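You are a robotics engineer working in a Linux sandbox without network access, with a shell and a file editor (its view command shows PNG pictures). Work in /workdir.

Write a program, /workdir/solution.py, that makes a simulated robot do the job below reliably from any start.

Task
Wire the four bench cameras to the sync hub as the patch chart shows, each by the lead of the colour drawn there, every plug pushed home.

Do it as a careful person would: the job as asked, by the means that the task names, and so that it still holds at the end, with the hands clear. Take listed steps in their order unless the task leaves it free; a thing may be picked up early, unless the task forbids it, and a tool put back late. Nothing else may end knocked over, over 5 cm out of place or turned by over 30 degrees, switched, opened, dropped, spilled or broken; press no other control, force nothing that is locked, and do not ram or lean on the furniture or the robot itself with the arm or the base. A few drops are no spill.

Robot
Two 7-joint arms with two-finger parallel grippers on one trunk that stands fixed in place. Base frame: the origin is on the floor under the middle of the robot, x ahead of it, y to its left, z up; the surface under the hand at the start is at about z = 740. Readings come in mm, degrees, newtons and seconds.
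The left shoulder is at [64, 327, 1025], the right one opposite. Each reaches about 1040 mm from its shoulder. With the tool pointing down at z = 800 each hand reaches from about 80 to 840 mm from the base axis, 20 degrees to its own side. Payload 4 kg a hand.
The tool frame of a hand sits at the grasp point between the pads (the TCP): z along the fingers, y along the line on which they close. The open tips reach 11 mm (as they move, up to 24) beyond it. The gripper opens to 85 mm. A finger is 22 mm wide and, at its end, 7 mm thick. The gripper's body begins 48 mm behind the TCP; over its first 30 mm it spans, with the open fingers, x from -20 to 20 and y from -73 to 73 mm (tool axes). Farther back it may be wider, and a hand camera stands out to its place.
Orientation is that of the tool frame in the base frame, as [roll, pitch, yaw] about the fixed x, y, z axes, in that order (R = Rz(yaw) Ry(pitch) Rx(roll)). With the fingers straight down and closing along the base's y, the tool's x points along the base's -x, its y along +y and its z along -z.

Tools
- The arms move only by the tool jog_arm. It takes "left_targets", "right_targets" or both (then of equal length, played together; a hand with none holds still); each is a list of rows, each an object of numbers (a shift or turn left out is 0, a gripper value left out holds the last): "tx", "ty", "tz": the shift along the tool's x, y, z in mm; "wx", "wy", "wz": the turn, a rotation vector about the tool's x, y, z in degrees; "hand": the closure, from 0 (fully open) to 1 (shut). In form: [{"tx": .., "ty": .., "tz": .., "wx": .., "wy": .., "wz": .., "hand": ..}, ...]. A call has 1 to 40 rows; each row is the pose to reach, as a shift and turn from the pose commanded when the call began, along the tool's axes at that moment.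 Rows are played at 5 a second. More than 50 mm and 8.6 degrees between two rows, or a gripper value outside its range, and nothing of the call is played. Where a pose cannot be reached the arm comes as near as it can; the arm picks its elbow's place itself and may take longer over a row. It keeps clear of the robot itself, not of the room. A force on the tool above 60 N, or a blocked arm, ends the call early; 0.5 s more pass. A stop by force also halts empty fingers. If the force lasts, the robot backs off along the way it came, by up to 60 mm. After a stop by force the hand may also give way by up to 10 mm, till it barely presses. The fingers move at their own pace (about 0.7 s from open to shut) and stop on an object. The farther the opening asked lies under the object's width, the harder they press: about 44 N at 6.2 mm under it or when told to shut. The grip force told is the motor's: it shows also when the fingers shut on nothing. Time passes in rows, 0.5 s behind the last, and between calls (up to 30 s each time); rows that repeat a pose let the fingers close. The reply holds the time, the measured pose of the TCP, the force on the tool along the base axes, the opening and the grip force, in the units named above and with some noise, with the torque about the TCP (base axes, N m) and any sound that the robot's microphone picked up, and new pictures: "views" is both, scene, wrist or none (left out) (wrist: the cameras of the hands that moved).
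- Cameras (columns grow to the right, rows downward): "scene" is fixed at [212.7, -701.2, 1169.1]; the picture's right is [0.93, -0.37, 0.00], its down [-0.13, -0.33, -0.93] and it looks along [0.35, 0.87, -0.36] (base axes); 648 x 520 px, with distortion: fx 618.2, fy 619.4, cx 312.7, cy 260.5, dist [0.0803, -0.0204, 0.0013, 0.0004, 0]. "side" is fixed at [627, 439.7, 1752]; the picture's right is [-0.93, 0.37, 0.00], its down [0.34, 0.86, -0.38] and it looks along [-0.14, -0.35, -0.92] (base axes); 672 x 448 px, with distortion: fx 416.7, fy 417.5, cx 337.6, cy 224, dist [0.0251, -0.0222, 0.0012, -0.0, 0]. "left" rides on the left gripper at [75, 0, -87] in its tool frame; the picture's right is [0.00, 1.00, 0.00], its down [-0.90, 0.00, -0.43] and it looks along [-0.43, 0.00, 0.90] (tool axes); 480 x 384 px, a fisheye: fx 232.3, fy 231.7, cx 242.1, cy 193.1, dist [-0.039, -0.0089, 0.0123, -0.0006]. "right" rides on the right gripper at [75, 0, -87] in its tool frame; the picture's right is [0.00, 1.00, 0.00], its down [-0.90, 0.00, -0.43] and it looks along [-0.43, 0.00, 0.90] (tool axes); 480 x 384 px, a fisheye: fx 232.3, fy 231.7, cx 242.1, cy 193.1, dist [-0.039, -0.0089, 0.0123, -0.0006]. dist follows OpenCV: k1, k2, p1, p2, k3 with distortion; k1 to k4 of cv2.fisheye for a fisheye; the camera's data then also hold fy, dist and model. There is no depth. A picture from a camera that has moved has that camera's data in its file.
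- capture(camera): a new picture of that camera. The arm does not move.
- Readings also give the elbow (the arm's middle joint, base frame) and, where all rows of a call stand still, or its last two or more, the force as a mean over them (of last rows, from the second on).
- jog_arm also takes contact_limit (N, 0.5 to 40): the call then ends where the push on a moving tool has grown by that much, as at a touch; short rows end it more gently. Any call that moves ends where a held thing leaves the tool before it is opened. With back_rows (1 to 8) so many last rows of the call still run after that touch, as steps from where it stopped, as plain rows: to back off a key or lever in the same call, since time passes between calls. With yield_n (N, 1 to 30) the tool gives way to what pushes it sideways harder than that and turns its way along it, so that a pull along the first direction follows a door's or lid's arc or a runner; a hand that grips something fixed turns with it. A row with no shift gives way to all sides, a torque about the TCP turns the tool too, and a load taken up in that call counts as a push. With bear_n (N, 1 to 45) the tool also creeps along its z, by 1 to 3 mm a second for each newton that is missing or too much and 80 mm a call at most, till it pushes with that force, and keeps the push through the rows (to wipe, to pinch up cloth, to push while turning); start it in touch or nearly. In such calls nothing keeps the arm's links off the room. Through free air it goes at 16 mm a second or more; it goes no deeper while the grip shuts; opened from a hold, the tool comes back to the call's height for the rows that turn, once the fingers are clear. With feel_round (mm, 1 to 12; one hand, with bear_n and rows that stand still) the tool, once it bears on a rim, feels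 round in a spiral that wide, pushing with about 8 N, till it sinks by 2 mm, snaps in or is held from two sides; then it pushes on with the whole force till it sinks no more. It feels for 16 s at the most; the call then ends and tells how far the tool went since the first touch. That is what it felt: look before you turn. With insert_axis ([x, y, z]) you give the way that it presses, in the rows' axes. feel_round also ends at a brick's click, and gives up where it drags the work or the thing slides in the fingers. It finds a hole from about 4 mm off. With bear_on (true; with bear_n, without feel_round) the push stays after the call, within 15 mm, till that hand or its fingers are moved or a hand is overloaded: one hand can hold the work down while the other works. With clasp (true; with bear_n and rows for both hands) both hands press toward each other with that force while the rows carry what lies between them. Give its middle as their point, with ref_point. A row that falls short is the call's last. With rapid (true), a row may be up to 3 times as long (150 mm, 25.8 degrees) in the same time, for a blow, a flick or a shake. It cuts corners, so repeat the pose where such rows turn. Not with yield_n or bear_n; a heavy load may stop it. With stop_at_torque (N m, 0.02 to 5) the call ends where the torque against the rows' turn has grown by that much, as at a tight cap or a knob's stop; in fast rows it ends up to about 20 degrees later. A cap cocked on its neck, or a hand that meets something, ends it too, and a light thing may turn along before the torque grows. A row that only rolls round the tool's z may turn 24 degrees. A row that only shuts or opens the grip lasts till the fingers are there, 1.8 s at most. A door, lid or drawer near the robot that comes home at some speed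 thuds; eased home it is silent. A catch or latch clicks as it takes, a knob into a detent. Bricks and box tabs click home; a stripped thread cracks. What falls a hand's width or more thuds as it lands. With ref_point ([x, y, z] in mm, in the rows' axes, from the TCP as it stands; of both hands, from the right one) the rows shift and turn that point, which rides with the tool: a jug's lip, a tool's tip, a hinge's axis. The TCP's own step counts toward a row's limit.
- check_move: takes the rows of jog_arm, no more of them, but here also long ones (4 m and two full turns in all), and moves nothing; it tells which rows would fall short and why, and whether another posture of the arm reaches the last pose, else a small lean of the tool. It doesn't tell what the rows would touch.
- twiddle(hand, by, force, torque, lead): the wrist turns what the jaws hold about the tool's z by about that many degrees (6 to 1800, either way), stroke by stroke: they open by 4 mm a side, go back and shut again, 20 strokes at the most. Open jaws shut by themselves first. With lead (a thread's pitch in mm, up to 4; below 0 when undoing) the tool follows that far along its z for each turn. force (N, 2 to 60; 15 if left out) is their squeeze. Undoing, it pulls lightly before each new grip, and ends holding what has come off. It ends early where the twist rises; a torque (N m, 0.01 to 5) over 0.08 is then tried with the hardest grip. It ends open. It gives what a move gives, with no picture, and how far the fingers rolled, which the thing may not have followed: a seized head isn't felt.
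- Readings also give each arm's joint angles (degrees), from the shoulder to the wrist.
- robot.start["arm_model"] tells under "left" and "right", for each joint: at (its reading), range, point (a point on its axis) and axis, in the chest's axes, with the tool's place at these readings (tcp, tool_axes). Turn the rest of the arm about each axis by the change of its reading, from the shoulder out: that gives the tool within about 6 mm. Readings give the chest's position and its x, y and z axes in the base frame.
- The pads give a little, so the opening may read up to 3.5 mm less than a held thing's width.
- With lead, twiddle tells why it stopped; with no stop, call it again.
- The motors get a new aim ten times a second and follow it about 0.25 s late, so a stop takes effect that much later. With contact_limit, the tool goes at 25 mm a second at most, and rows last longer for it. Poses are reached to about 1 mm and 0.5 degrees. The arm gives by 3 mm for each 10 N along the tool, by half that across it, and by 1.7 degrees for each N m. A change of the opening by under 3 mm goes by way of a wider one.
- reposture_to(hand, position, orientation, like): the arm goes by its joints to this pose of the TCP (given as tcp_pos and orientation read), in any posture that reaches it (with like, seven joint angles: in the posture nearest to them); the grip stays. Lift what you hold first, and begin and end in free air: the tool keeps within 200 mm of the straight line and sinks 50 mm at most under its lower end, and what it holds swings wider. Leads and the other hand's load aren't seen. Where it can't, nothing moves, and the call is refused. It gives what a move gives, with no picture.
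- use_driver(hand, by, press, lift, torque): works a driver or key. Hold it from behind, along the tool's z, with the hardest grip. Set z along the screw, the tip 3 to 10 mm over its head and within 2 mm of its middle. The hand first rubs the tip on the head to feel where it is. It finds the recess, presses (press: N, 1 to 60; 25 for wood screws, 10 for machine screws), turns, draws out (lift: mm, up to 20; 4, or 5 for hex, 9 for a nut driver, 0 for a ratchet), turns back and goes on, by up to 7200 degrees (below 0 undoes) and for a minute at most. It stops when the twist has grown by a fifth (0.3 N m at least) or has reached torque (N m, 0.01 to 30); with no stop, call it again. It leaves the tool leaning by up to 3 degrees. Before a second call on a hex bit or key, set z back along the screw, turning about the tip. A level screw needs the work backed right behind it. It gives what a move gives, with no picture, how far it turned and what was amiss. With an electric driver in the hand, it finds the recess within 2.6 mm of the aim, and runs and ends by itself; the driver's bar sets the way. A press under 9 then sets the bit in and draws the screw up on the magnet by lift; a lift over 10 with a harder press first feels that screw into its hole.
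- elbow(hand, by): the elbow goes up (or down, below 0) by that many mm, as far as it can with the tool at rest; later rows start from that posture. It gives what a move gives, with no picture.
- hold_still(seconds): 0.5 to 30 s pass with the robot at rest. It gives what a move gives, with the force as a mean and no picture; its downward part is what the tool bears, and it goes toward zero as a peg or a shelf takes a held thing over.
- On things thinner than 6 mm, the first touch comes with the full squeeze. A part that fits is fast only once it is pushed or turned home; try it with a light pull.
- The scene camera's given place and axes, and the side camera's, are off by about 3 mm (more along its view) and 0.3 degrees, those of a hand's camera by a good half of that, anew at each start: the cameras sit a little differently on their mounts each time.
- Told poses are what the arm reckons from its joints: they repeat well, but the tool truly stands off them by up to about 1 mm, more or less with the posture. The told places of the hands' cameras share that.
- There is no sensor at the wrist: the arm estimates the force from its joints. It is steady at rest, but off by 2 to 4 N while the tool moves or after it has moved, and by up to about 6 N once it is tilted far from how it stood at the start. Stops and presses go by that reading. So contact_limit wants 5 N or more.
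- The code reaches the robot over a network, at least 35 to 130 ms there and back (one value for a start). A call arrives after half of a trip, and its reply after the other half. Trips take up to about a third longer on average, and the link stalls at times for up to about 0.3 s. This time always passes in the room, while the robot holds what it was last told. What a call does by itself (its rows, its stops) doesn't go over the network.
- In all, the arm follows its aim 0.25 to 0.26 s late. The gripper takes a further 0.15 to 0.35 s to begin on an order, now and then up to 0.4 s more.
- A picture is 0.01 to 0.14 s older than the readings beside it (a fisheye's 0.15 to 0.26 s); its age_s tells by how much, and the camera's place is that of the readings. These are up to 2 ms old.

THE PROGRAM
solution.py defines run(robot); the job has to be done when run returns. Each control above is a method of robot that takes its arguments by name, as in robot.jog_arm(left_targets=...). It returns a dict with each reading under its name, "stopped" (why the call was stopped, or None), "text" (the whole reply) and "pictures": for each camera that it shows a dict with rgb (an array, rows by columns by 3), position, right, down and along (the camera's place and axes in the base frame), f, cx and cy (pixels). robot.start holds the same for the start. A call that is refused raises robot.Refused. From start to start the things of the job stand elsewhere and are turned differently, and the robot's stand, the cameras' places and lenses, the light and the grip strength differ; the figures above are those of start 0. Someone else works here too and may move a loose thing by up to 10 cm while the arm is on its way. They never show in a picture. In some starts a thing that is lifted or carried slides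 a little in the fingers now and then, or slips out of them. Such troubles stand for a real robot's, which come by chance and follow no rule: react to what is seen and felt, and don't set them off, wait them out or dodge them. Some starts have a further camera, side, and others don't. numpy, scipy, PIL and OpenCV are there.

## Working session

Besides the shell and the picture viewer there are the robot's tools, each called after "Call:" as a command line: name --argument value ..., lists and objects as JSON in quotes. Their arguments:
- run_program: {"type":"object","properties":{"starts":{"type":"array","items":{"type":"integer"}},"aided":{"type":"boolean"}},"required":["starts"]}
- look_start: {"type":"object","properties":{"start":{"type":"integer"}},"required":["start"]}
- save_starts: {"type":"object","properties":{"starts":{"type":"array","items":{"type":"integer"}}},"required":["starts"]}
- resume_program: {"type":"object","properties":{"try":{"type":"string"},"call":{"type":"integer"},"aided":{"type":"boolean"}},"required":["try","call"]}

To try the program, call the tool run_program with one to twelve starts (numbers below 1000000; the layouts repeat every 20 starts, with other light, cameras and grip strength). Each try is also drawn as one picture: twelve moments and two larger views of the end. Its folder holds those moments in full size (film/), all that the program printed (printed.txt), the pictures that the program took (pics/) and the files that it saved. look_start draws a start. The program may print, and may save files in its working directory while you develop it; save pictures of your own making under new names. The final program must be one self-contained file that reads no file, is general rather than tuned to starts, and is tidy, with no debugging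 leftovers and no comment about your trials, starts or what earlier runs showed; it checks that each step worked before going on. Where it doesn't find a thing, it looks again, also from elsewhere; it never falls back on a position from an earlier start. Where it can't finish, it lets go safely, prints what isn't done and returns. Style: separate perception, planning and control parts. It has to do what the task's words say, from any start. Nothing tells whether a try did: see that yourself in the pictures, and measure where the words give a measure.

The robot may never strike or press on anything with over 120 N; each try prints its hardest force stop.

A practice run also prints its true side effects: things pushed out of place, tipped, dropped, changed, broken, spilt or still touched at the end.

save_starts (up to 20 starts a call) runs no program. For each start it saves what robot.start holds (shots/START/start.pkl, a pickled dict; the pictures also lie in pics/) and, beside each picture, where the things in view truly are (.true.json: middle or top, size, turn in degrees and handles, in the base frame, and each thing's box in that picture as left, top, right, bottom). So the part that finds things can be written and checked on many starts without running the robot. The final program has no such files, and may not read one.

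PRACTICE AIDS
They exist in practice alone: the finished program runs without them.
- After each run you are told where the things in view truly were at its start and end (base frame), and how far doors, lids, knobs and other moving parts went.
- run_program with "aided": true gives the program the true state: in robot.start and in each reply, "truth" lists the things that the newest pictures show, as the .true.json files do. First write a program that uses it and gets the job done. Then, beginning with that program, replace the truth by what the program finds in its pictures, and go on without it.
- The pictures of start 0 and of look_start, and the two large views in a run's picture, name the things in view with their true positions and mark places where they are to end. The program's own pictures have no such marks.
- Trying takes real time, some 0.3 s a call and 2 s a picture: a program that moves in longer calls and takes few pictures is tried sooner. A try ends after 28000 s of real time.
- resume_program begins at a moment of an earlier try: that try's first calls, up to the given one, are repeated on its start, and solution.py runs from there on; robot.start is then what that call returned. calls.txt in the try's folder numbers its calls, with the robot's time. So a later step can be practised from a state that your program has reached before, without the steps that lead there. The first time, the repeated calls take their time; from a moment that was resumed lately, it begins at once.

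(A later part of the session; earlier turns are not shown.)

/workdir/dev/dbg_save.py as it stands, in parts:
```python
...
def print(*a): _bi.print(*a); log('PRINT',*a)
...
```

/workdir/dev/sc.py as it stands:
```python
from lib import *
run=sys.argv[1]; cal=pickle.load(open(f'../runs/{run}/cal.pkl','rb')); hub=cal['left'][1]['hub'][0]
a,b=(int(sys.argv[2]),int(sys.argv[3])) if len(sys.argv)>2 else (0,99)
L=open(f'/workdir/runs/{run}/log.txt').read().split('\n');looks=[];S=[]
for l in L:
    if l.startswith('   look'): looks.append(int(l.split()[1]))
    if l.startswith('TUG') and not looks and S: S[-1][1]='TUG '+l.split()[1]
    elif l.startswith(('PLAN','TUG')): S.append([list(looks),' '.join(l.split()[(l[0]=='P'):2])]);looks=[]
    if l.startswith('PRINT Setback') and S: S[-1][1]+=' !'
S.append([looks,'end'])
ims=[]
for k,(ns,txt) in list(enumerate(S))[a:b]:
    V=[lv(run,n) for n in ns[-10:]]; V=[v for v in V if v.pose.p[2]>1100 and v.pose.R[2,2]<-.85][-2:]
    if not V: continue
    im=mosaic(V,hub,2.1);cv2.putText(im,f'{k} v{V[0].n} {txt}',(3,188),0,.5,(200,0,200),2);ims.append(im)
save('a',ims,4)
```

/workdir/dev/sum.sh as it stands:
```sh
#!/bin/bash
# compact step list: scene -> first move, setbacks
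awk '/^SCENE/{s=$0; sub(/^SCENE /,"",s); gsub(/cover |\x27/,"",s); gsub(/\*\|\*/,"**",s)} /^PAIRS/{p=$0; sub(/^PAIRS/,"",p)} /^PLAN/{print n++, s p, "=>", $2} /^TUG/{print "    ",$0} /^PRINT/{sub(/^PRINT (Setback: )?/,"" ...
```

Call:
run_program --starts '[120,121,122,124,126,127,129,132,114,116,117,118]'

```text
start 120: the program ran to its end; ended at 351 s after 234 calls; force stops 0; side effects: none; picture: runs/024_start120/film.png
truly, at the start (base frame, mm): yellow patch lead middle [402.0, 71.0, 744.0]; yellow plug middle [516.0, 150.0, 746.0], turned -67.0 degrees; yellow plug middle [506.0, 99.0, 747.0], turned -55.0 degrees; red patch lead middle [470.0, -242.0, 743.0]; red plug middle [560.0, -149.0, 746.0], turned -62.0 degrees; red plug middle [598.0, -219.0, 746.0], turned -62.0 degrees; green patch lead middle [475.0, 428.0, 743.0]; green plug middle [604.0, 422.0, 746.0], turned -111.0 degrees; green plug middle [576.0, 347.0, 746.0], turned -111.0 degrees; blue patch lead middle [493.0, -32.0, 743.0]; blue plug middle [610.0, 23.0, 746.0], turned -79.0 degrees; blue plug middle [620.0, -56.0, 746.0], turned -83.0 degrees
truly, at the end (base frame, mm): yellow patch lead middle [540.0, 243.0, 757.0]; yellow plug middle [647.0, 390.0, 782.0], turned -90.0 degrees; yellow plug middle [647.0, 97.0, 782.0], turned -90.0 degrees; red patch lead middle [531.0, 149.0, 759.0]; red plug middle [647.0, 270.0, 782.0], turned -90.0 degrees; red plug middle [647.0, 29.0, 782.0], turned -90.0 degrees; green patch lead middle [531.0, 3.0, 758.0]; green plug middle [647.0, 130.0, 782.0], turned -90.0 degrees; green plug middle [646.0, -110.0, 782.0], turned -90.0 degrees; blue patch lead middle [538.0, -81.0, 760.0]; blue plug middle [647.0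, 63.0, 782.0], turned -90.0 degrees; blue plug middle [646.0, -230.0, 782.0], turned -90.0 degrees
All four cameras are wired as the chart shows.

start 121: the program ran to its end; ended at 569 s after 334 calls; force stops 0; side effects: none; picture: runs/024_start121/film.png
truly, at the start (base frame, mm): yellow patch lead middle [377.0, 61.0, 744.0]; yellow plug middle [476.0, 146.0, 746.0], turned -67.0 degrees; yellow plug middle [505.0, 73.0, 747.0], turned -70.0 degrees; red patch lead middle [374.0, -117.0, 744.0]; red plug middle [505.0, -123.0, 746.0], turned -110.0 degrees; red plug middle [474.0, -197.0, 746.0], turned -112.0 degrees; green patch lead middle [377.0, 412.0, 743.0]; green plug middle [500.0, 453.0, 746.0], turned -90.0 degrees; green plug middle [500.0, 373.0, 746.0], turned -90.0 degrees; blue patch lead middle [378.0, -4.0, 745.0]; blue plug middle [513.0, 15.0, 746.0], turned -99.0 degrees; blue plug middle [486.0, -68.0, 747.0], turned -102.0 degrees
truly, at the end (base frame, mm): yellow patch lead middle [462.0, 205.0, 764.0]; yellow plug middle [547.0, 390.0, 782.0], turned -89.0 degrees; yellow plug middle [547.0, 97.0, 782.0], turned -90.0 degrees; red patch lead middle [433.0, 171.0, 757.0]; red plug middle [547.0, 270.0, 782.0], turned -90.0 degrees; red plug middle [546.0, 29.0, 782.0], turned -91.0 degrees; green patch lead middle [431.0, 13.0, 759.0]; green plug middle [547.0, 131.0, 782.0], turned -90.0 degrees; green plug middle [546.0, -110.0, 782.0], turned -90.0 degrees; blue patch lead middle [451.0, -56.0, 758.0]; blue plug middle [547.0, 63.0, 782.0], turned -90.0 degrees; blue plug middle [546.0, -230.0, 782.0], turned -90.0 degrees
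All four cameras are wired as the chart shows.

start 122: the program ran to its end; ended at 438 s after 286 calls; force stops 0; side effects: none; picture: runs/024_start122/film.png
truly, at the start (base frame, mm): yellow patch lead middle [430.0, 35.0, 743.0]; yellow plug middle [528.0, 103.0, 746.0], turned -62.0 degrees; yellow plug middle [566.0, 32.0, 746.0], turned -62.0 degrees; red patch lead middle [319.0, -311.0, 741.0]; red plug middle [427.0, -240.0, 746.0], turned -75.0 degrees; red plug middle [448.0, -317.0, 746.0], turned -75.0 degrees; green patch lead middle [343.0, 305.0, 742.0]; green plug middle [473.0, 310.0, 746.0], turned -106.0 degrees; green plug middle [451.0, 233.0, 746.0], turned -106.0 degrees; blue patch lead middle [364.0, -89.0, 743.0]; blue plug middle [488.0, -52.0, 746.0], turned -91.0 degrees; blue plug middle [486.0, -132.0, 746.0], turned -91.0 degrees; patch chart middle [863.0, -102.0, 918.0], turned -93.0 degrees
truly, at the end (base frame, mm): yellow patch lead middle [490.0, 150.0, 756.0]; yellow plug middle [597.0, 290.0, 782.0], turned -90.0 degrees; yellow plug middle [596.0, -3.0, 782.0], turned -90.0 degrees; red patch lead middle [481.0, 49.0, 758.0]; red plug middle [596.0, 169.0, 782.0], turned -90.0 degrees; red plug middle [596.0, -71.0, 782.0], turned -90.0 degrees; green patch lead middle [482.0, -100.0, 757.0]; green plug middle [596.0, 30.0, 782.0], turned -90.0 degrees; green plug middle [596.0, -210.0, 782.0], turned -90.0 degrees; blue patch lead middle [488.0, -179.0, 760.0]; blue plug middle [596.0, -37.0, 782.0], turned -90.0 degrees; blue plug middle [596.0, -330.0, 782.0], turned -90.0 degrees
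Setback: the yellow plug slipped out of the fingers.
Setback: the red plug has slid in the fingers.
All four cameras are wired as the chart shows.

start 124: the program ran to its end; ended at 499 s after 324 calls; force stops 0; side effects: none; picture: runs/024_start124/film.png
truly, at the start (base frame, mm): yellow patch lead middle [292.0, 196.0, 744.0]; yellow plug middle [410.0, 249.0, 746.0], turned -84.0 degrees; yellow plug middle [419.0, 169.0, 746.0], turned -84.0 degrees; red patch lead middle [332.0, -233.0, 743.0]; red plug middle [459.0, -211.0, 746.0], turned -98.0 degrees; red plug middle [448.0, -290.0, 746.0], turned -98.0 degrees; green patch lead middle [273.0, 305.0, 744.0]; green plug middle [381.0, 380.0, 746.0], turned -76.0 degrees; green plug middle [401.0, 297.0, 747.0], turned -73.0 degrees; blue patch lead middle [271.0, -26.0, 743.0]; blue plug middle [380.0, 43.0, 746.0], turned -75.0 degrees; blue plug middle [400.0, -34.0, 746.0], turned -75.0 degrees; patch chart middle [763.0, -2.0, 918.0], turned -75.0 degrees
truly, at the end (base frame, mm): yellow patch lead middle [389.0, 245.0, 758.0]; yellow plug middle [497.0, 390.0, 782.0], turned -90.0 degrees; yellow plug middle [497.0, 97.0, 782.0], turned -90.0 degrees; red patch lead middle [381.0, 147.0, 758.0]; red plug middle [497.0, 270.0, 782.0], turned -90.0 degrees; red plug middle [497.0, 29.0, 782.0], turned -90.0 degrees; green patch lead middle [382.0, 3.0, 756.0]; green plug middle [497.0, 131.0, 782.0], turned -90.0 degrees; green plug middle [496.0, -110.0, 782.0], turned -90.0 degrees; blue patch lead middle [389.0, -80.0, 760.0]; blue plug middle [497.0, 63.0, 782.0], turned -90.0 degrees; blue plug middle [496.0, -230.0, 782.0], turned -90.0 degrees; patch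 chart middle [763.0, -2.0, 918.0], turned -75.0 degrees
Setback: the fingers shut at 19.7 mm, not on the green plug's sides.
Setback: the green plug has slid in the fingers.
All four cameras are wired as the chart shows.

start 126: the program ran to its end; ended at 474 s after 295 calls; force stops 0; side effects: none; picture: runs/024_start126/film.png
truly, at the start (base frame, mm): yellow patch lead middle [384.0, 15.0, 743.0]; yellow plug middle [478.0, 104.0, 746.0], turned -65.0 degrees; yellow plug middle [512.0, 31.0, 746.0], turned -65.0 degrees; red patch lead middle [303.0, -239.0, 744.0]; red plug middle [426.0, -243.0, 747.0], turned -114.0 degrees; red plug middle [405.0, -338.0, 746.0], turned -118.0 degrees; green patch lead middle [311.0, 288.0, 743.0]; green plug middle [429.0, 341.0, 746.0], turned -84.0 degrees; green plug middle [438.0, 261.0, 746.0], turned -84.0 degrees; blue patch lead middle [304.0, -117.0, 744.0]; blue plug middle [401.0, -25.0, 747.0], turned -62.0 degrees; blue plug middle [428.0, -100.0, 746.0], turned -64.0 degrees; patch chart middle [775.0, 73.0, 918.0], turned -90.0 degrees
truly, at the end (base frame, mm): yellow patch lead middle [439.0, 139.0, 756.0]; yellow plug middle [547.0, 290.0, 782.0], turned -90.0 degrees; yellow plug middle [546.0, -3.0, 782.0], turned -90.0 degrees; red patch lead middle [454.0, 0.0, 763.0]; red plug middle [546.0, 169.0, 783.0], turned -88.0 degrees; red plug middle [546.0, -71.0, 782.0], turned -90.0 degrees; green patch lead middle [431.0, -88.0, 758.0]; green plug middle [547.0, 31.0, 782.0], turned -90.0 degrees; green plug middle [546.0, -210.0, 781.0], turned -90.0 degrees; blue patch lead middle [453.0, -153.0, 760.0]; blue plug middle [546.0, -37.0, 782.0], turned -90.0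 degrees; blue plug middle [546.0, -330.0, 782.0], turned -91.0 degrees; patch chart middle [775.0, 73.0, 918.0], turned -90.0 degrees
All four cameras are wired as the chart shows.

start 127: the program ran to its end; ended at 407 s after 282 calls; force stops 0; side effects: none; picture: runs/024_start127/film.png
truly, at the start (base frame, mm): yellow patch lead middle [316.0, 31.0, 743.0]; yellow plug middle [433.0, 85.0, 746.0], turned -83.0 degrees; yellow plug middle [443.0, 6.0, 746.0], turned -83.0 degrees; red patch lead middle [360.0, -405.0, 743.0]; red plug middle [462.0, -325.0, 746.0], turned -70.0 degrees; red plug middle [489.0, -400.0, 746.0], turned -70.0 degrees; green patch lead middle [366.0, 182.0, 743.0]; green plug middle [489.0, 222.0, 746.0], turned -90.0 degrees; green plug middle [489.0, 142.0, 746.0], turned -90.0 degrees; blue patch lead middle [364.0, -188.0, 743.0]; blue plug middle [478.0, -126.0, 746.0], turned -79.0 degrees; blue plug middle [493.0, -204.0, 746.0], turned -79.0 degrees; patch chart middle [783.0, -93.0, 918.0], turned -90.0 degrees
truly, at the end (base frame, mm): yellow patch lead middle [440.0, 142.0, 756.0]; yellow plug middle [547.0, 290.0, 781.0], turned -90.0 degrees; yellow plug middle [547.0, -3.0, 782.0], turned -90.0 degrees; red patch lead middle [431.0, 49.0, 758.0]; red plug middle [547.0, 170.0, 782.0], turned -90.0 degrees; red plug middle [546.0, -71.0, 782.0], turned -90.0 degrees; green patch lead middle [431.0, -87.0, 757.0]; green plug middle [546.0, 31.0, 782.0], turned -90.0 degrees; green plug middle [546.0, -210.0, 782.0], turned -90.0 degrees; blue patch lead middle [440.0, -183.0, 757.0]; blue plug middle [546.0, -38.0, 782.0], turned -90.0 degrees; blue plug middle [546.0, -330.0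, 782.0], turned -90.0 degrees; patch chart middle [783.0, -93.0, 918.0], turned -90.0 degrees
All four cameras are wired as the chart shows.

start 129: the program ran to its end; ended at 639 s after 422 calls; force stops 1, the hardest at 77 N; side effects: none; picture: runs/024_start129/film.png
truly, at the start (base frame, mm): yellow patch lead middle [460.0, 105.0, 743.0]; yellow plug middle [589.0, 110.0, 746.0], turned -106.0 degrees; yellow plug middle [567.0, 33.0, 746.0], turned -106.0 degrees; red patch lead middle [486.0, -136.0, 744.0]; red plug middle [613.0, -155.0, 746.0], turned -115.0 degrees; red plug middle [580.0, -227.0, 746.0], turned -116.0 degrees; green patch lead middle [537.0, 317.0, 743.0]; green plug middle [655.0, 371.0, 746.0], turned -83.0 degrees; green plug middle [664.0, 292.0, 746.0], turned -83.0 degrees; blue patch lead middle [486.0, -96.0, 744.0]; blue plug middle [602.0, -31.0, 746.0], turned -79.0 degrees; blue plug middle [613.0, -112.0, 747.0], turned -78.0 degrees
truly, at the end (base frame, mm): yellow patch lead middle [589.0, 206.0, 761.0]; yellow plug middle [697.0, 340.0, 783.0], turned -90.0 degrees; yellow plug middle [696.0, 47.0, 782.0], turned -90.0 degrees; red patch lead middle [596.0, 132.0, 759.0]; red plug middle [697.0, 220.0, 782.0], turned -90.0 degrees; red plug middle [696.0, -21.0, 782.0], turned -90.0 degrees; green patch lead middle [588.0, -16.0, 763.0]; green plug middle [697.0, 81.0, 782.0], turned -90.0 degrees; green plug middle [696.0, -160.0, 782.0], turned -90.0 degrees; blue patch lead middle [590.0, -134.0, 756.0]; blue plug middle [697.0, 13.0, 782.0], turned -90.0 degrees; blue plug middle [696.0, -280.0, 782.0], turned -90.0 degrees; patch chart middle [941.0, -26.0, 918.0], turned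 -92.0 degrees
Setback: something is in the way of the left hand's fingers.
Setback: something is in the way of the right hand's fingers.
Setback: the left hand fell short of its goal.
Setback: the left hand was stopped: stopped in row 1 (right hand): the force on the tool passed its limit at 77 N (the readings are from after the stop); the commanded pose is now the measured one.
All four cameras are wired as the chart shows.

start 132: the program ran to its end; ended at 432 s after 293 calls; force stops 0; side effects: none; picture: runs/024_start132/film.png
truly, at the start (base frame, mm): yellow patch lead middle [420.0, 1.0, 743.0]; yellow plug middle [516.0, 84.0, 746.0], turned -68.0 degrees; yellow plug middle [552.0, 10.0, 746.0], turned -67.0 degrees; red patch lead middle [454.0, -188.0, 744.0]; red plug middle [584.0, -186.0, 746.0], turned -108.0 degrees; red plug middle [559.0, -261.0, 746.0], turned -108.0 degrees; green patch lead middle [375.0, 275.0, 741.0]; green plug middle [491.0, 332.0, 746.0], turned -82.0 degrees; green plug middle [503.0, 253.0, 746.0], turned -82.0 degrees; blue patch lead middle [427.0, -98.0, 745.0]; blue plug middle [549.0, -48.0, 747.0], turned -83.0 degrees; blue plug middle [551.0, -128.0, 747.0], turned -84.0 degrees
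truly, at the end (base frame, mm): yellow patch lead middle [539.0, 183.0, 757.0]; yellow plug middle [647.0, 340.0, 782.0], turned -90.0 degrees; yellow plug middle [646.0, 47.0, 781.0], turned -90.0 degrees; red patch lead middle [536.0, 121.0, 757.0]; red plug middle [646.0, 220.0, 781.0], turned -90.0 degrees; red plug middle [646.0, -21.0, 781.0], turned -90.0 degrees; green patch lead middle [531.0, -40.0, 758.0]; green plug middle [646.0, 80.0, 782.0], turned -90.0 degrees; green plug middle [646.0, -160.0, 782.0], turned -90.0 degrees; blue patch lead middle [539.0, -134.0, 758.0]; blue plug middle [647.0, 12.0, 782.0], turned -90.0 degrees; blue plug middle [646.0, -280.0, 782.0], turned -90.0 degrees
All four cameras are wired as the chart shows.

start 114: the program ran to its end; ended at 361 s after 233 calls; force stops 0; side effects: none; picture: runs/024_start114/film.png
truly, at the start (base frame, mm): yellow patch lead middle [317.0, 52.0, 744.0]; yellow plug middle [428.0, 116.0, 746.0], turned -79.0 degrees; yellow plug middle [449.0, 34.0, 746.0], turned -81.0 degrees; red patch lead middle [315.0, -360.0, 743.0]; red plug middle [412.0, -287.0, 746.0], turned -72.0 degrees; red plug middle [454.0, -363.0, 746.0], turned -79.0 degrees; green patch lead middle [294.0, 198.0, 743.0]; green plug middle [415.0, 252.0, 746.0], turned -83.0 degrees; green plug middle [418.0, 174.0, 746.0], turned -84.0 degrees; blue patch lead middle [328.0, -176.0, 743.0]; blue plug middle [446.0, -126.0, 746.0], turned -84.0 degrees; blue plug middle [453.0, -205.0, 746.0], turned -89.0 degrees; patch chart middle [776.0, 27.0, 918.0], turned -95.0 degrees
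truly, at the end (base frame, mm): yellow patch lead middle [389.0, 93.0, 756.0]; yellow plug middle [496.0, 240.0, 781.0], turned -90.0 degrees; yellow plug middle [496.0, -53.0, 782.0], turned -90.0 degrees; red patch lead middle [381.0, 1.0, 758.0]; red plug middle [497.0, 120.0, 782.0], turned -90.0 degrees; red plug middle [496.0, -121.0, 782.0], turned -90.0 degrees; green patch lead middle [381.0, -148.0, 757.0]; green plug middle [496.0, -19.0, 782.0], turned -90.0 degrees; green plug middle [496.0, -260.0, 782.0], turned -90.0 degrees; blue patch lead middle [388.0, -231.0, 760.0]; blue plug middle [496.0, -87.0, 782.0], turned -90.0 degrees; blue plug middle [496.0, -380.0, 782.0], turned -90.0 degrees
All four cameras are wired as the chart shows.

start 116: the program ran to its end; ended at 487 s after 299 calls; force stops 0; side effects: none; picture: runs/024_start116/film.png
truly, at the start (base frame, mm): yellow patch lead middle [345.0, 40.0, 744.0]; yellow plug middle [472.0, 19.0, 746.0], turned -117.0 degrees; yellow plug middle [437.0, -53.0, 747.0], turned -121.0 degrees; red patch lead middle [328.0, -401.0, 743.0]; red plug middle [437.0, -332.0, 746.0], turned -76.0 degrees; red plug middle [457.0, -410.0, 746.0], turned -76.0 degrees; green patch lead middle [249.0, 168.0, 743.0]; green plug middle [378.0, 172.0, 746.0], turned -106.0 degrees; green plug middle [356.0, 97.0, 747.0], turned -106.0 degrees; blue patch lead middle [341.0, -87.0, 743.0]; blue plug middle [469.0, -109.0, 746.0], turned -118.0 degrees; blue plug middle [431.0, -180.0, 746.0], turned -118.0 degrees; patch chart middle [776.0, -172.0, 918.0], turned -79.0 degrees
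truly, at the end (base frame, mm): yellow patch lead middle [388.0, 40.0, 760.0]; yellow plug middle [497.0, 190.0, 782.0], turned -90.0 degrees; yellow plug middle [496.0, -103.0, 782.0], turned -90.0 degrees; red patch lead middle [382.0, -45.0, 757.0]; red plug middle [497.0, 70.0, 782.0], turned -90.0 degrees; red plug middle [497.0, -171.0, 782.0], turned -90.0 degrees; green patch lead middle [381.0, -189.0, 759.0]; green plug middle [497.0, -69.0, 782.0], turned -90.0 degrees; green plug middle [496.0, -310.0, 782.0], turned -90.0 degrees; blue patch lead middle [390.0, -283.0, 757.0]; blue plug middle [496.0, -137.0, 782.0], turned -90.0 degrees; blue plug middle [497.0, -430.0, 782.0], turned -90.0 degrees
All four cameras are wired as the chart shows.

start 117: the program ran to its end; ended at 419 s after 285 calls; force stops 0; side effects: none; picture: runs/024_start117/film.png
truly, at the start (base frame, mm): yellow patch lead middle [390.0, 52.0, 743.0]; yellow plug middle [516.0, 83.0, 746.0], turned -94.0 degrees; yellow plug middle [510.0, 3.0, 746.0], turned -94.0 degrees; red patch lead middle [409.0, -240.0, 744.0]; red plug middle [538.0, -270.0, 746.0], turned -120.0 degrees; red plug middle [489.0, -341.0, 746.0], turned -123.0 degrees; green patch lead middle [433.0, 315.0, 743.0]; green plug middle [562.0, 299.0, 746.0], turned -115.0 degrees; green plug middle [528.0, 226.0, 746.0], turned -115.0 degrees; blue patch lead middle [378.0, -174.0, 743.0]; blue plug middle [471.0, -84.0, 746.0], turned -65.0 degrees; blue plug middle [505.0, -153.0, 747.0], turned -66.0 degrees; patch chart middle [866.0, -126.0, 918.0], turned -100.0 degrees
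truly, at the end (base frame, mm): yellow patch lead middle [488.0, 89.0, 759.0]; yellow plug middle [597.0, 240.0, 782.0], turned -90.0 degrees; yellow plug middle [596.0, -53.0, 782.0], turned -90.0 degrees; red patch lead middle [482.0, 7.0, 757.0]; red plug middle [597.0, 120.0, 782.0], turned -90.0 degrees; red plug middle [596.0, -121.0, 782.0], turned -90.0 degrees; green patch lead middle [481.0, -140.0, 758.0]; green plug middle [596.0, -20.0, 782.0], turned -90.0 degrees; green plug middle [596.0, -260.0, 782.0], turned -90.0 degrees; blue patch lead middle [490.0, -234.0, 757.0]; blue plug middle [596.0, -88.0, 782.0], turned -90.0 degrees; blue plug middle [596.0, -380.0, 782.0], turned -90.0 degrees
All four cameras are wired as the chart shows.

start 118: the program ran to its end; ended at 713 s after 497 calls; force stops 0; side effects: none; picture: runs/024_start118/film.png
truly, at the start (base frame, mm): yellow patch lead middle [470.0, 37.0, 743.0]; yellow plug middle [552.0, 139.0, 746.0], turned -56.0 degrees; yellow plug middle [595.0, 72.0, 747.0], turned -60.0 degrees; red patch lead middle [475.0, -255.0, 743.0]; red plug middle [592.0, -201.0, 746.0], turned -83.0 degrees; red plug middle [602.0, -281.0, 746.0], turned -83.0 degrees; green patch lead middle [531.0, 227.0, 743.0]; green plug middle [649.0, 280.0, 746.0], turned -84.0 degrees; green plug middle [658.0, 200.0, 746.0], turned -84.0 degrees; blue patch lead middle [502.0, -5.0, 744.0]; blue plug middle [631.0, 4.0, 746.0], turned -104.0 degrees; blue plug middle [611.0, -74.0, 746.0], turned -104.0 degrees
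truly, at the end (base frame, mm): yellow patch lead middle [589.0, 193.0, 756.0]; yellow plug middle [697.0, 340.0, 782.0], turned -90.0 degrees; yellow plug middle [697.0, 47.0, 782.0], turned -90.0 degrees; red patch lead middle [580.0, 95.0, 758.0]; red plug middle [697.0, 220.0, 782.0], turned -90.0 degrees; red plug middle [696.0, -21.0, 782.0], turned -90.0 degrees; green patch lead middle [583.0, -45.0, 758.0]; green plug middle [697.0, 81.0, 782.0], turned -90.0 degrees; green plug middle [696.0, -160.0, 782.0], turned -90.0 degrees; blue patch lead middle [590.0, -124.0, 762.0]; blue plug middle [696.0, 13.0, 782.0], turned -90.0 degrees; blue plug middle [696.0, -280.0, 782.0], turned -90.0 degrees
Setback: the blue plug lies under another lead.
Setback: the blue plug lies under another lead.
Setback: the blue plug lies under another lead.
Setback: the blue plug lies under another lead.
All four cameras are wired as the chart shows.
```

```bash
cd /workdir; dev/sum.sh 024_start129 | cut -c1-150; grep -n "fell short" runs/024_start129/log.txt | head -2; grep -h "  mem" runs/024_*/log.txt | sort -k2 -n | tail -1
```

```text
0 y:-108,77,-17|-129,-2,-14 r:-82,-191,-22|-116,-264,-25 g:-43,344,8|-33,264,6 b:-94,-59,13|-82,-139,12 [] rb2b => bRr>(-190,-192,-30)
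1 y:-108,77,-17|-129,-2,-14 r:-82,-192,-22|-132,-261,-23 g:-43,344,8|-33,264,6 b:-95,-61,9|-184,-196,-25 [] rb1r => bLl>4
2 y:-108,77,-17|-128,-2,-13 r:-82,-193,-30|-133,-263,-35 g:-43,344,8|-33,264,6 b:*|-184,-213,-49 [bR<r0.4] rb1r => yRl>3
     ! something is in the way of the left hand's fingers.
3 y:-108,77,-17|-128,-1,-13 r:-82,-193,-31|-133,-263,-35 g:-43,344,8|-33,264,6 b:*|-184,-213,-50 [bR<r0.4] rb1r => yRr>3
     ! something is in the way of the right hand's fingers.
4 y:-108,77,-17|-127,-3,-12 r:-82,-194,-31|-132,-264,-35 g:-43,344,8|-33,264,6 b:*|-182,-213,-53 [bR<r0.3] rb1r => yRl(5,0)>3
     TUG yellow ('left', (-264, 1, -2), (-260, 131, -2))
5 y:-112,75,-38|-147,60,-33 r:-82,-193,-31|-133,-263,-36 g:-43,344,8|-33,264,6 b:*|-181,-211,-60 [bR<r0.1] rb1r => rLr>(-230,64,45)
6 y:-112,75,-38|-146,60,-33 r:-231,61,48|-133,-263,-35 g:-43,344,8|-33,264,6 b:*|-180,-212,-64 [bR<r0.1] yr1 rb0r => rRr>5
7 y:-111,75,-38|-146,60,-33 r:-232,72,75|* g:-42,344,8|-33,264,6 b:*|-181,-212,-68 [] yr1 rb1r => rLl>B
8 y:-111,75,-38|-147,59,-34 r:** g:-43,344,8|-33,264,6 b:*|-181,-212,-68 [yR<r1.0] yr0r rb1r => bRr>D
9 y:-112,75,-38|-146,59,-29 r:** g:-43,344,8|-33,264,6 b:** [yR<r1.0] yr0r rb1r => gRl>(-110,0,-45)
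10 y:-112,75,-38|-146,60,-33 r:** g:-44,344,40|-109,1,-51 b:** [yR<r0.8] yr0r yg0g rg1g rb1r => gLl>2
11 y:-112,75,-35|-146,59,-29 r:** g:*|-106,10,-8 b:** [yL<g0.1, yR<r0.9] yr0r yg0g rg0g rb1r => gRr>C
12 y:-111,75,-38|-146,59,-29 r:** g:** b:** [yR<r1.0] yr0r rg1g rb1r gb1g => yRl(5,0)>3
13 y:-110,76,-35|* r:** g:** b:** [] yr0r yg1y rg1g rb1r gb1g => yLl>A
     ! the left hand fell short of its goal.
     pop
     thud
     ! the left hand was stopped: stopped in row 1 (right hand): the force on the tool passed its limit at 77 N (the readings are from after the stop)
14 y:-22,310,25|* r:-54,175,-45|-103,-14,-56 g:** b:** [rR<b1.0] yr1y yg1y rg1g gb1g => yLl(5,0)>A
15 y:** r:-93,188,-41|-102,-14,-55 g:** b:** [rR<b1.0] yr1y yg1y rg1g gb1g => rLl>B
16 y:** r:*|-86,4,-25 g:** b:** [rR<y0.5] yr1y yg1y rg1g gb1g => rRl>5
     ! All four cameras are wired as the chart shows.
379:PRINT Setback: the left hand fell short of its goal.
  mem 358 93
```

```bash
cd /workdir; n=$(grep -n "fell short" runs/024_start129/log.txt | head -1 | cut -d: -f1); sed -n "$((n-26)),$((n+26))p" runs/024_start129/log.txt | grep -v "^PAIRS\|^SCENE\|  mem" | cut -c1-230
```

```text
   advance yellow 1.9
   #253 l 415.3 2 [674.8  47.2 804.5] -0.2 F [-1.5  0.4 -0.9] w 15.1 E [443, 274, 1190] j [9, 68, -48, 53, 49, 71, 132]
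   #254 l 417.1 6 [685.8  47.  802.4] -0.2 F [-11.5   1.8  -0.3] w 15.1 E [447, 265, 1177] j [11, 69, -48, 48, 49, 74, 135] contact_limit
   depth [-7.3 -0.3 -2.4]
   depth [-7.3 -0.3 -2.4]
   #255 l 419.2 9 [691.5  46.7 803.2] -0.3 F [-5.   1.4  1. ] w 14.8 E [449, 255, 1166] j [12, 71, -48, 42, 48, 78, 138] contact_limit heard: snap stopped in row 8 (left hand): the force on the tool changed by as much as was asked
   #256 l 421.2 3 [691.5  46.7 803.4] -0.3 F [-1.9 -1.  -0.6] w 19.6 E [449, 255, 1166] j [12, 71, -48, 42, 48, 78, 138]
   #257 l 423.2 7 [661.7  46.8 872.1] -0.3 F [-0.4 -0.6 -0.6] w 19.6 E [428, 270, 1220] j [10, 63, -49, 48, 45, 80, 135]
   look 83 left
   advance yellow 2.4
   #259 l 426.2 11 [ 585.4  330.1 1026.6] 0.1 F [-0.8 -0.1  0.5] w 19.6 E [302, 466, 1341] j [-28, 42, -59, 67, 35, 88, 155]
   look 84 left
   look 85 right
PLAN yLl>A 1.6
   #262 l 429.4 10 [582.  118.  842.9] -35.4 F [-1.2  0.1 -0.8] w 25.7 E [381, 409, 1285] j [-12, 52, -58, 94, 57, 49, 151]
   look 86 left
   #264 l 430.6 2 [583.3 117.1 790.8] -33.6 F [-2.2  0.2 -1.3] w 25.7 E [401, 397, 1263] j [-10, 56, -52, 96, 63, 43, 144]
   #265 l 432.1 3 [582.5 116.9 767.7] -33.6 F [-0.8 -0.1 -0.7] w 25.7 E [408, 391, 1253] j [-9, 58, -50, 97, 66, 40, 141] contact_limit
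   #266 l 433.7 3 [582.7 117.  768.9] -33.6 F [-1.2 -0.6 -0.1] w 15.1 E [408, 391, 1254] j [-9, 58, -50, 97, 66, 40, 142]
   look 87 left
   advance yellow -0.6
   #268 l 435.3 4 [583.  117.8 833.6] -33.6 F [-1.  -1.  -2.6] w 14.8 E [383, 404, 1284] j [-12, 53, -56, 95, 59, 47, 148]
   #269 l 438.5 13 [655.9 329.8 811. ] -0.1 F [  0.5 -11.3   0.5] w 14.8 E [357, 490, 1276] j [-27, 54, -48, 90, 56, 44, 138]
PRINT Setback: the left hand fell short of its goal.
   #270 l 439.1 10 [654.7 338.  809.9] -0.0 F [-1.4 -0.4 -1.1] w 15.1 E [356, 489, 1278] j [-27, 54, -47, 90, 57, 45, 138] heard: pop, pop, thud stopped in row 1 (right hand): the force on the tool passed its limit at 77 N (the re
PRINT Setback: the left hand was stopped: stopped in row 1 (right hand): the force on the tool passed its limit at 77 N (the readings are from after the stop); the commanded pose is now the measured one.
   #271 l 440.7 3 [654.7 337.8 809.8] -0.1 F [-2.   0.2 -1.7] w 20.1 E [356, 489, 1277] j [-27, 54, -47, 90, 57, 45, 138]
   #272 l 442.7 7 [624.8 338.1 880.5] -0.1 F [-0.4 -0.2 -1. ] w 20.1 E [310, 492, 1322] j [-31, 46, -53, 93, 51, 50, 142]
   #273 l 444.5 6 [ 586.   330.7 1024.9] -0.1 F [-1.1 -0.5 -1.7] w 20.1 E [301, 467, 1341] j [-28, 42, -59, 67, 34, 88, 156]
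   look 88 left
   look 89 right
PLAN yLl(5,0)>A rRl>5 rLl>B 11.6
   #276 l 448.1 8 [671.2 334.2 841.5] 24.9 F [-0.8 -0.5 -0.2] w 26.0 E [386, 454, 1261] j [-20, 56, -45, 70, 43, 66, 128]
   look 90 left
   #278 l 449.5 2 [673.4 332.4 790.9] 24.9 F [-0.5 -0.4 -0.5] w 26.0 E [401, 453, 1239] j [-19, 60, -42, 72, 46, 60, 125]
   #279 l 450.5 2 [672.1 332.7 789.5] 24.9 F [-1.7  0.2 -0.3] w 26.0 E [400, 455, 1238] j [-19, 60, -42, 72, 46, 60, 126]
   #280 l 452.0 3 [672.2 332.6 766.1] 24.9 F [-1.7 -0.5  0.2] w 26.0 E [407, 455, 1227] j [-19, 62, -41, 73, 47, 57, 125] contact_limit
   #281 l 453.0 2 [672.7 332.2 768.3] 24.9 F [-0.6  0.9 -0.4] w 26.0 E [406, 454, 1230] j [-19, 61, -41, 74, 47, 57, 124]
   #282 l 454.0 2 [672.  332.9 767.6] 24.9 F [-1.1 -0.4 -0.3] w 26.0 E [407, 455, 1228] j [-19, 62, -41, 73, 46, 58, 125]
   #283 l 456.1 3 [672.  333.  767.5] 24.9 F [-0.4 -0.7  0.2] w 15.1 E [407, 455, 1227] j [-19, 62, -41, 73, 46, 58, 125]
   look 91 left
   advance yellow -2.1
   #285 l 457.6 4 [659.4 332.9 833.1] 24.9 F [-1.6 -0.9 -0.6] w 14.8 E [380, 456, 1267] j [-20, 55, -44, 74, 43, 63, 127]
   #286 l 459.8 8 [658.1 339.8 807.8] -0.2 F [-0.4  1.  -1. ] w 14.8 E [384, 486, 1243] j [-24, 59, -50, 76, 49, 61, 149]
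   look 92 left
   advance yellow -2.6
   #288 l 460.9 2 [673.3 339.3 802.3] -0.1 F [-1.4  1.  -0.6] w 14.8 E [394, 483, 1230] j [-23, 61, -49, 72, 49, 63, 151]
```

```bash
cd /workdir/dev; python3 sc.py 024_start129 1 17; grep -h '^PLAN' ../runs/024_start129/log.txt | sed -n '1,9p' | sed 's/,-\?[0-9]*)/)/g' | cut -c1-170
```

```text
PLAN bRr>(-190,-192) bLl>4 yRl>3 rLr>(-190,96) rRr>5 rLl>B bRr>D gRl>(-230,0) gLl>2 gRr>C yLl>A 28.7
PLAN bLl>4 yRl>3 rLr>(-190,96) rRr>5 rLl>B bRr>D gRl>(-230,0) gLl>2 gRr>C yLl>A 26.2
PLAN yRl>3 rLr>(-190,64) rRr>5 rLl>B bRr>D gRl>(-230,0) gLl>2 gRr>C yLl>A 20.2
PLAN yRr>3 rLr>(-190,64) rRr>5 rLl>B bRr>D gRl>(-230,0) gLl>2 gRr>C yLl>A 20.2
PLAN yRl(5)>3 rLr>(-190,64) rRr>5 rLl>B bRr>D gRl>(-230,0) gLl>2 gRr>C yLl>A 20.5
PLAN rLr>(-230,64) rRr>5 rLl>B bRr>D gRl>(-230,0) gLl>2 gRr>C yRl(5)>3 yLl>A 20.3
PLAN rRr>5 rLl>B bRr>D gRl>(-230,0) gLl>2 gRr>C yRl(5)>3 yLl>A 16.3
PLAN rLl>B bRr>D gRl>(-230,0) gLl>2 gRr>C yRl(5)>3 yLl>A 14.4
PLAN bRr>D gRl>(-110,0) gLl>2 gRr>C yRl(5)>3 yLl>A 18.9
```

View /workdir/view/a.png

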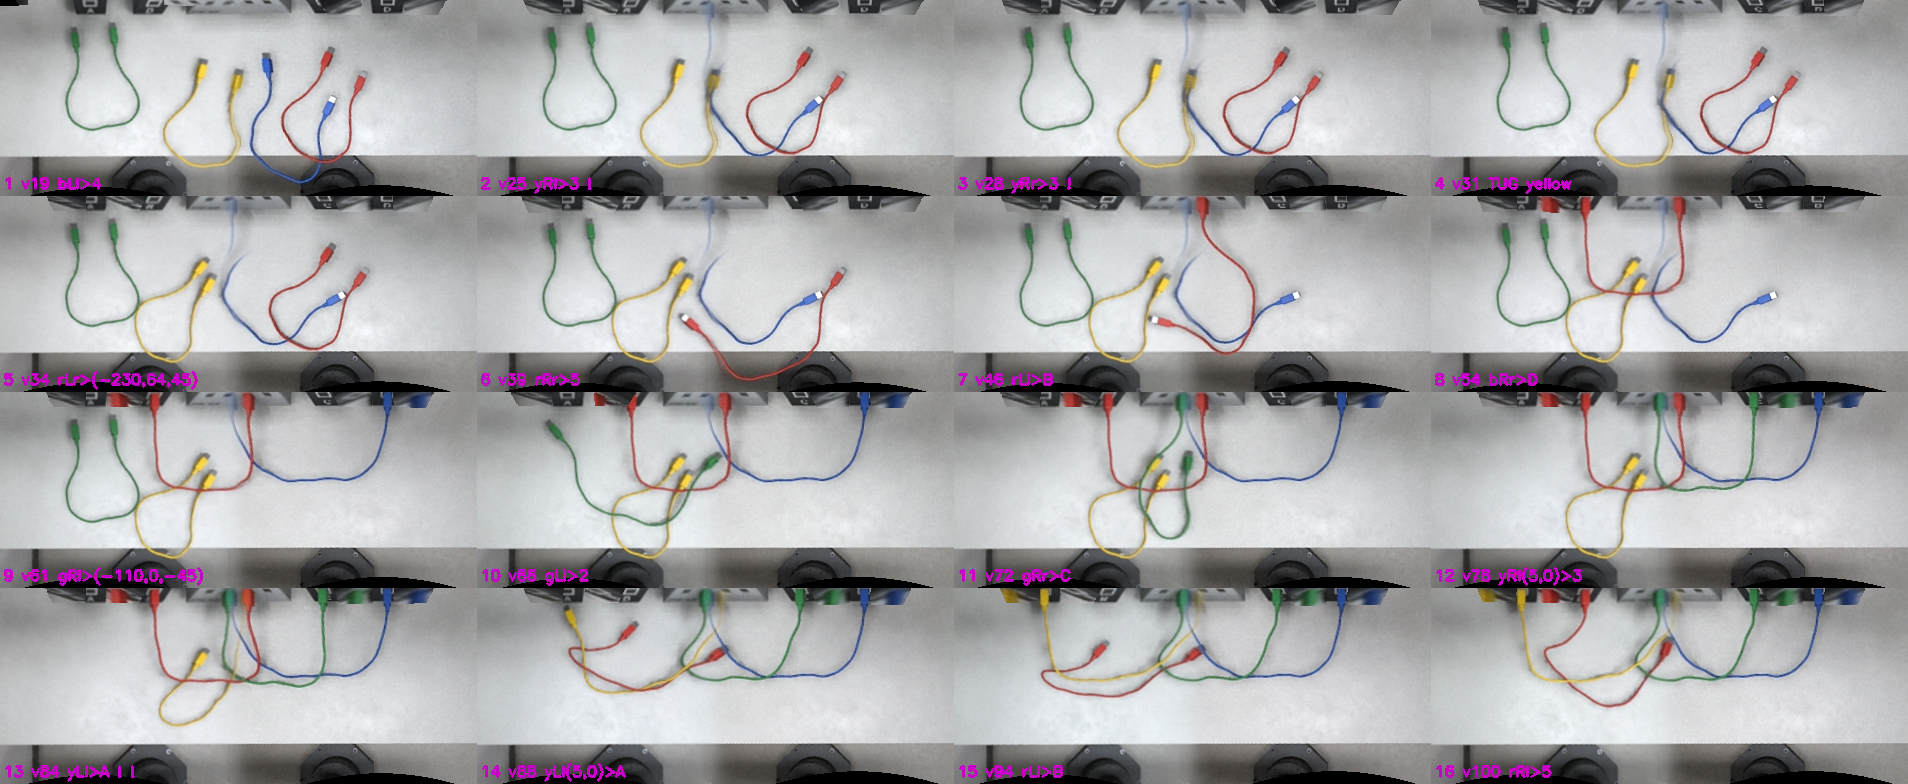

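```bash
cd /workdir; cp solution.py /tmp/solution_run024_dev.py; sed -n '266,271p' runs/024_start129/calls.txt; grep " r [0-9]" runs/024_start129/log.txt | awk '{split($1,a,"#"); if(a[2]+0<270) l=$0} END{print l}' | cut -c1-170; cat > solution.py <<'E'
def run(robot):
    keys=('t','left_tcp_pos','left_contact_force','right_tcp_pos','right_contact_force','left_elbow','right_elbow')
    print([robot.start.get(k) for k in keys])
    for k in range(3):
        r=robot.jog_arm(left_targets=[{'tz':-1.5*k}]*2)
        print([r.get(k) for k in keys], r['stopped'], [l for l in r['text'].split('\n') if 'heard' in l])
E
```

```text
266 433.7 s jog_arm
267 433.8 s capture
268 435.3 s jog_arm
269 438.5 s jog_arm
270 439.1 s jog_arm
271 440.7 s jog_arm
   #241 r 401.2 8 [ 584.6 -269.4 1025.7] 0.0 F [-0.2 -0.1 -0.6] w 20.1 E [308, -416, 1354] j [-18, 39, -49, 67, 29, 86, 153]
```

Call:
resume_program --try "024_start129" --call 269

```text
start 129: the program ran to its end; ended at 441 s after 3 calls; force stops 1, the hardest at 77 N; side effects: cw yellow lead a is still touched; picture: runs/025_start129/film.png
truly, at the start (base frame, mm): yellow patch lead middle [460.0, 105.0, 743.0]; yellow plug middle [589.0, 110.0, 746.0], turned -106.0 degrees; yellow plug middle [567.0, 33.0, 746.0], turned -106.0 degrees; red patch lead middle [486.0, -136.0, 744.0]; red plug middle [613.0, -155.0, 746.0], turned -115.0 degrees; red plug middle [580.0, -227.0, 746.0], turned -116.0 degrees; green patch lead middle [537.0, 317.0, 743.0]; green plug middle [655.0, 371.0, 746.0], turned -83.0 degrees; green plug middle [664.0, 292.0, 746.0], turned -83.0 degrees; blue patch lead middle [486.0, -96.0, 744.0]; blue plug middle [602.0, -31.0, 746.0], turned -79.0 degrees;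 blue plug middle [613.0, -112.0, 747.0], turned -78.0 degrees
truly, at the end (base frame, mm): yellow patch lead middle [573.0, 201.0, 762.0]; yellow plug middle [663.0, 338.0, 792.0], turned -90.0 degrees; yellow plug middle [696.0, 47.0, 782.0], turned -90.0 degrees; red patch lead middle [574.0, 220.0, 757.0]; red plug middle [648.0, 219.0, 748.0], turned -136.0 degrees; red plug middle [598.0, 25.0, 747.0], turned -147.0 degrees; green patch lead middle [588.0, -17.0, 760.0]; green plug middle [697.0, 80.0, 782.0], turned -90.0 degrees; green plug middle [696.0, -160.0, 782.0], turned -91.0 degrees; blue patch lead middle [589.0, -135.0, 757.0]; blue plug middle [696.0, 12.0, 782.0], turned -89.0 degrees; blue plug middle [696.0, -280.0, 782.0], turned -90.0 degrees; patch chart middle [941.0, -26.0, 918.0], turned -92.0 degrees
[438.5, [656.0, 329.9, 811.2], [0.5, -11.3, 0.5], [584.3, -269.7, 1025.7], [-1.3, 0.6, -0.1], [356.9, 490.1, 1276.0], [307.0, -416.1, 1353.9]]
[439.1, [654.6, 338.0, 810.0], [-1.4, -0.4, -1.1], [585.7, -269.2, 1030.6], [0.2, 0.2, 1.0], [356.0, 489.1, 1278.1], [303.9, -416.0, 1356.0]] stopped in row 1 (right hand): the force on the tool passed its limit at 77 N (the readings are from after the stop); the commanded pose is now the measured one ['heard: pop, pop, thud']
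[440.1, [654.5, 337.7, 811.7], [-2.0, 0.9, -1.8], [585.7, -269.1, 1031.1], [-0.7, -0.1, 1.5], [356.1, 490.0, 1278.0], [304.1, -416.0, 1356.8]] None []
[441.1, [654.0, 337.8, 814.4], [-0.6, 1.0, -1.5], [585.7, -269.1, 1031.1], [-1.0, -0.3, 1.6], [353.9, 489.9, 1280.0], [304.1, -416.0, 1356.8]] None []
```

```bash
cd /workdir; cp /tmp/solution_run024_dev.py solution.py; dev/sum.sh 024_start118 | sed -E 's/ g:-[0-9]+,2[0-9]+,[0-9]\|-[0-9]+,1[0-9]+,[0-9]//' | cut -c1-130; cd dev; python3 sc.py 024_start118 0 20
```

```text
0 y:-146,116,33|-102,50,29 r:-106,-232,7|-96,-312,6 b:-67,-31,-11|-86,-109,-13 [] yb2y => yRl>(-190,-32,-15)
1 y:-147,114,22|-187,-33,-9 r:-106,-232,7|-97,-312,6 b:-68,-30,-6|-131,-117,-15 [] yb1b => bLl>4
2 y:-147,114,21|-187,-33,-9 r:-106,-232,7|-97,-312,6 b:*|-122,-128,-28 [] yb1b => bRr>D
3 y:-149,113,25|-172,-132,-38 r:-106,-232,7|-97,-312,6 b:** [yR<b0.6, rR<b0.6] yb1b rb0b => yRr>3
4 y:-144,120,32|* r:-106,-232,7|-97,-312,6 b:** [rR<b0.5] yb2y rb0b => gRl>(-150,0,-45)
5 y:-144,120,32|* r:-106,-232,7|-97,-312,6 g:-47,252,11|-151,0,-47 b:** [rR<b0.5] yg0g yb2y rb0b => gLl>2
6 y:-146,118,38|* r:-106,-232,7|-97,-312,6 g:*|-146,-17,-31 b:** [yL<g0.4, rR<b0.5] yg1g yb2y rb0b => gRr>C
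7 y:-143,101,35|* r:-106,-232,8|-97,-311,6 g:** b:** [rR<b0.8] yg1g yb2y rb0b gb1g => yLl>A
8 y:** r:-106,-232,7|-97,-312,6 g:** b:** [rR<b0.7] yg1g yb2y rb0b gb1g => rLr>(-190,64,45)
     pop
9 y:** r:-191,59,62|-100,-297,-46 g:** b:*|-173,-192,-41 [] yr1 yg1g yb2y rb0r gb1g => rRr>5
10 y:** r:-187,66,60|* g:** b:*|-172,-195,-47 [] yr1 yg1g yb2y rg1r rb1r gb1g => rLl>B
11 y:** r:** g:** b:*|-175,-70,-78 [bR<r0.9, bR<g1.0] yr1r yg1g yb2y rg1r rb1r gb0g => bRr>D
     ! the blue plug lies under another lead.
12 y:** r:** g:** b:*|-170,-60,-78 [bR<r1.0, bR<g0.2] yr1r yg1g yb2y rg1r rb1r gb0g => bRr(5,0)>D
     ! the blue plug lies under another lead.
13 y:** r:** g:** b:*|-170,-60,-79 [bR<r0.9, bR<g0.1] yr1r yg1g yb2y rg1r rb1r gb0g => bRr>D
     TUG blue ('left', (-214, 44, -49), (-273, 112, -49))
14 y:** r:** g:** b:*|-144,45,-13 [bR<y1.0, bR<g0.3] yr1r yg1g yb1b rg1r rb0r gb0g => bRr>D
     ! the blue plug lies under another lead.
15 y:** r:** g:** b:*|-151,37,-22 [bR<g0.4] yr1r yg1g yb1b rg1r rb0r gb0g => bRr(5,0)>D
     ! the blue plug lies under another lead.
16 y:** r:** g:** b:*|-167,27,-42 [] yr1r yg1g yb1b rg1r rb0r gb0g => bRr>D
     TUG blue ('left', (-219, 73, -40), (-240, 130, 50))
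17 y:** r:** g:** b:*|-174,146,66 [bR<y0.1, bR<r1.0] yr1r yg1g yb1b rg1r rb0r gb1g => bRl>(-70,-128,-30)
18 y:** r:** g:** b:*|-67,-119,-16 [] yr1r yg1g yb0b rg1r rb1b gb2b => bRr>D
     ! All four cameras are wired as the chart shows.
```

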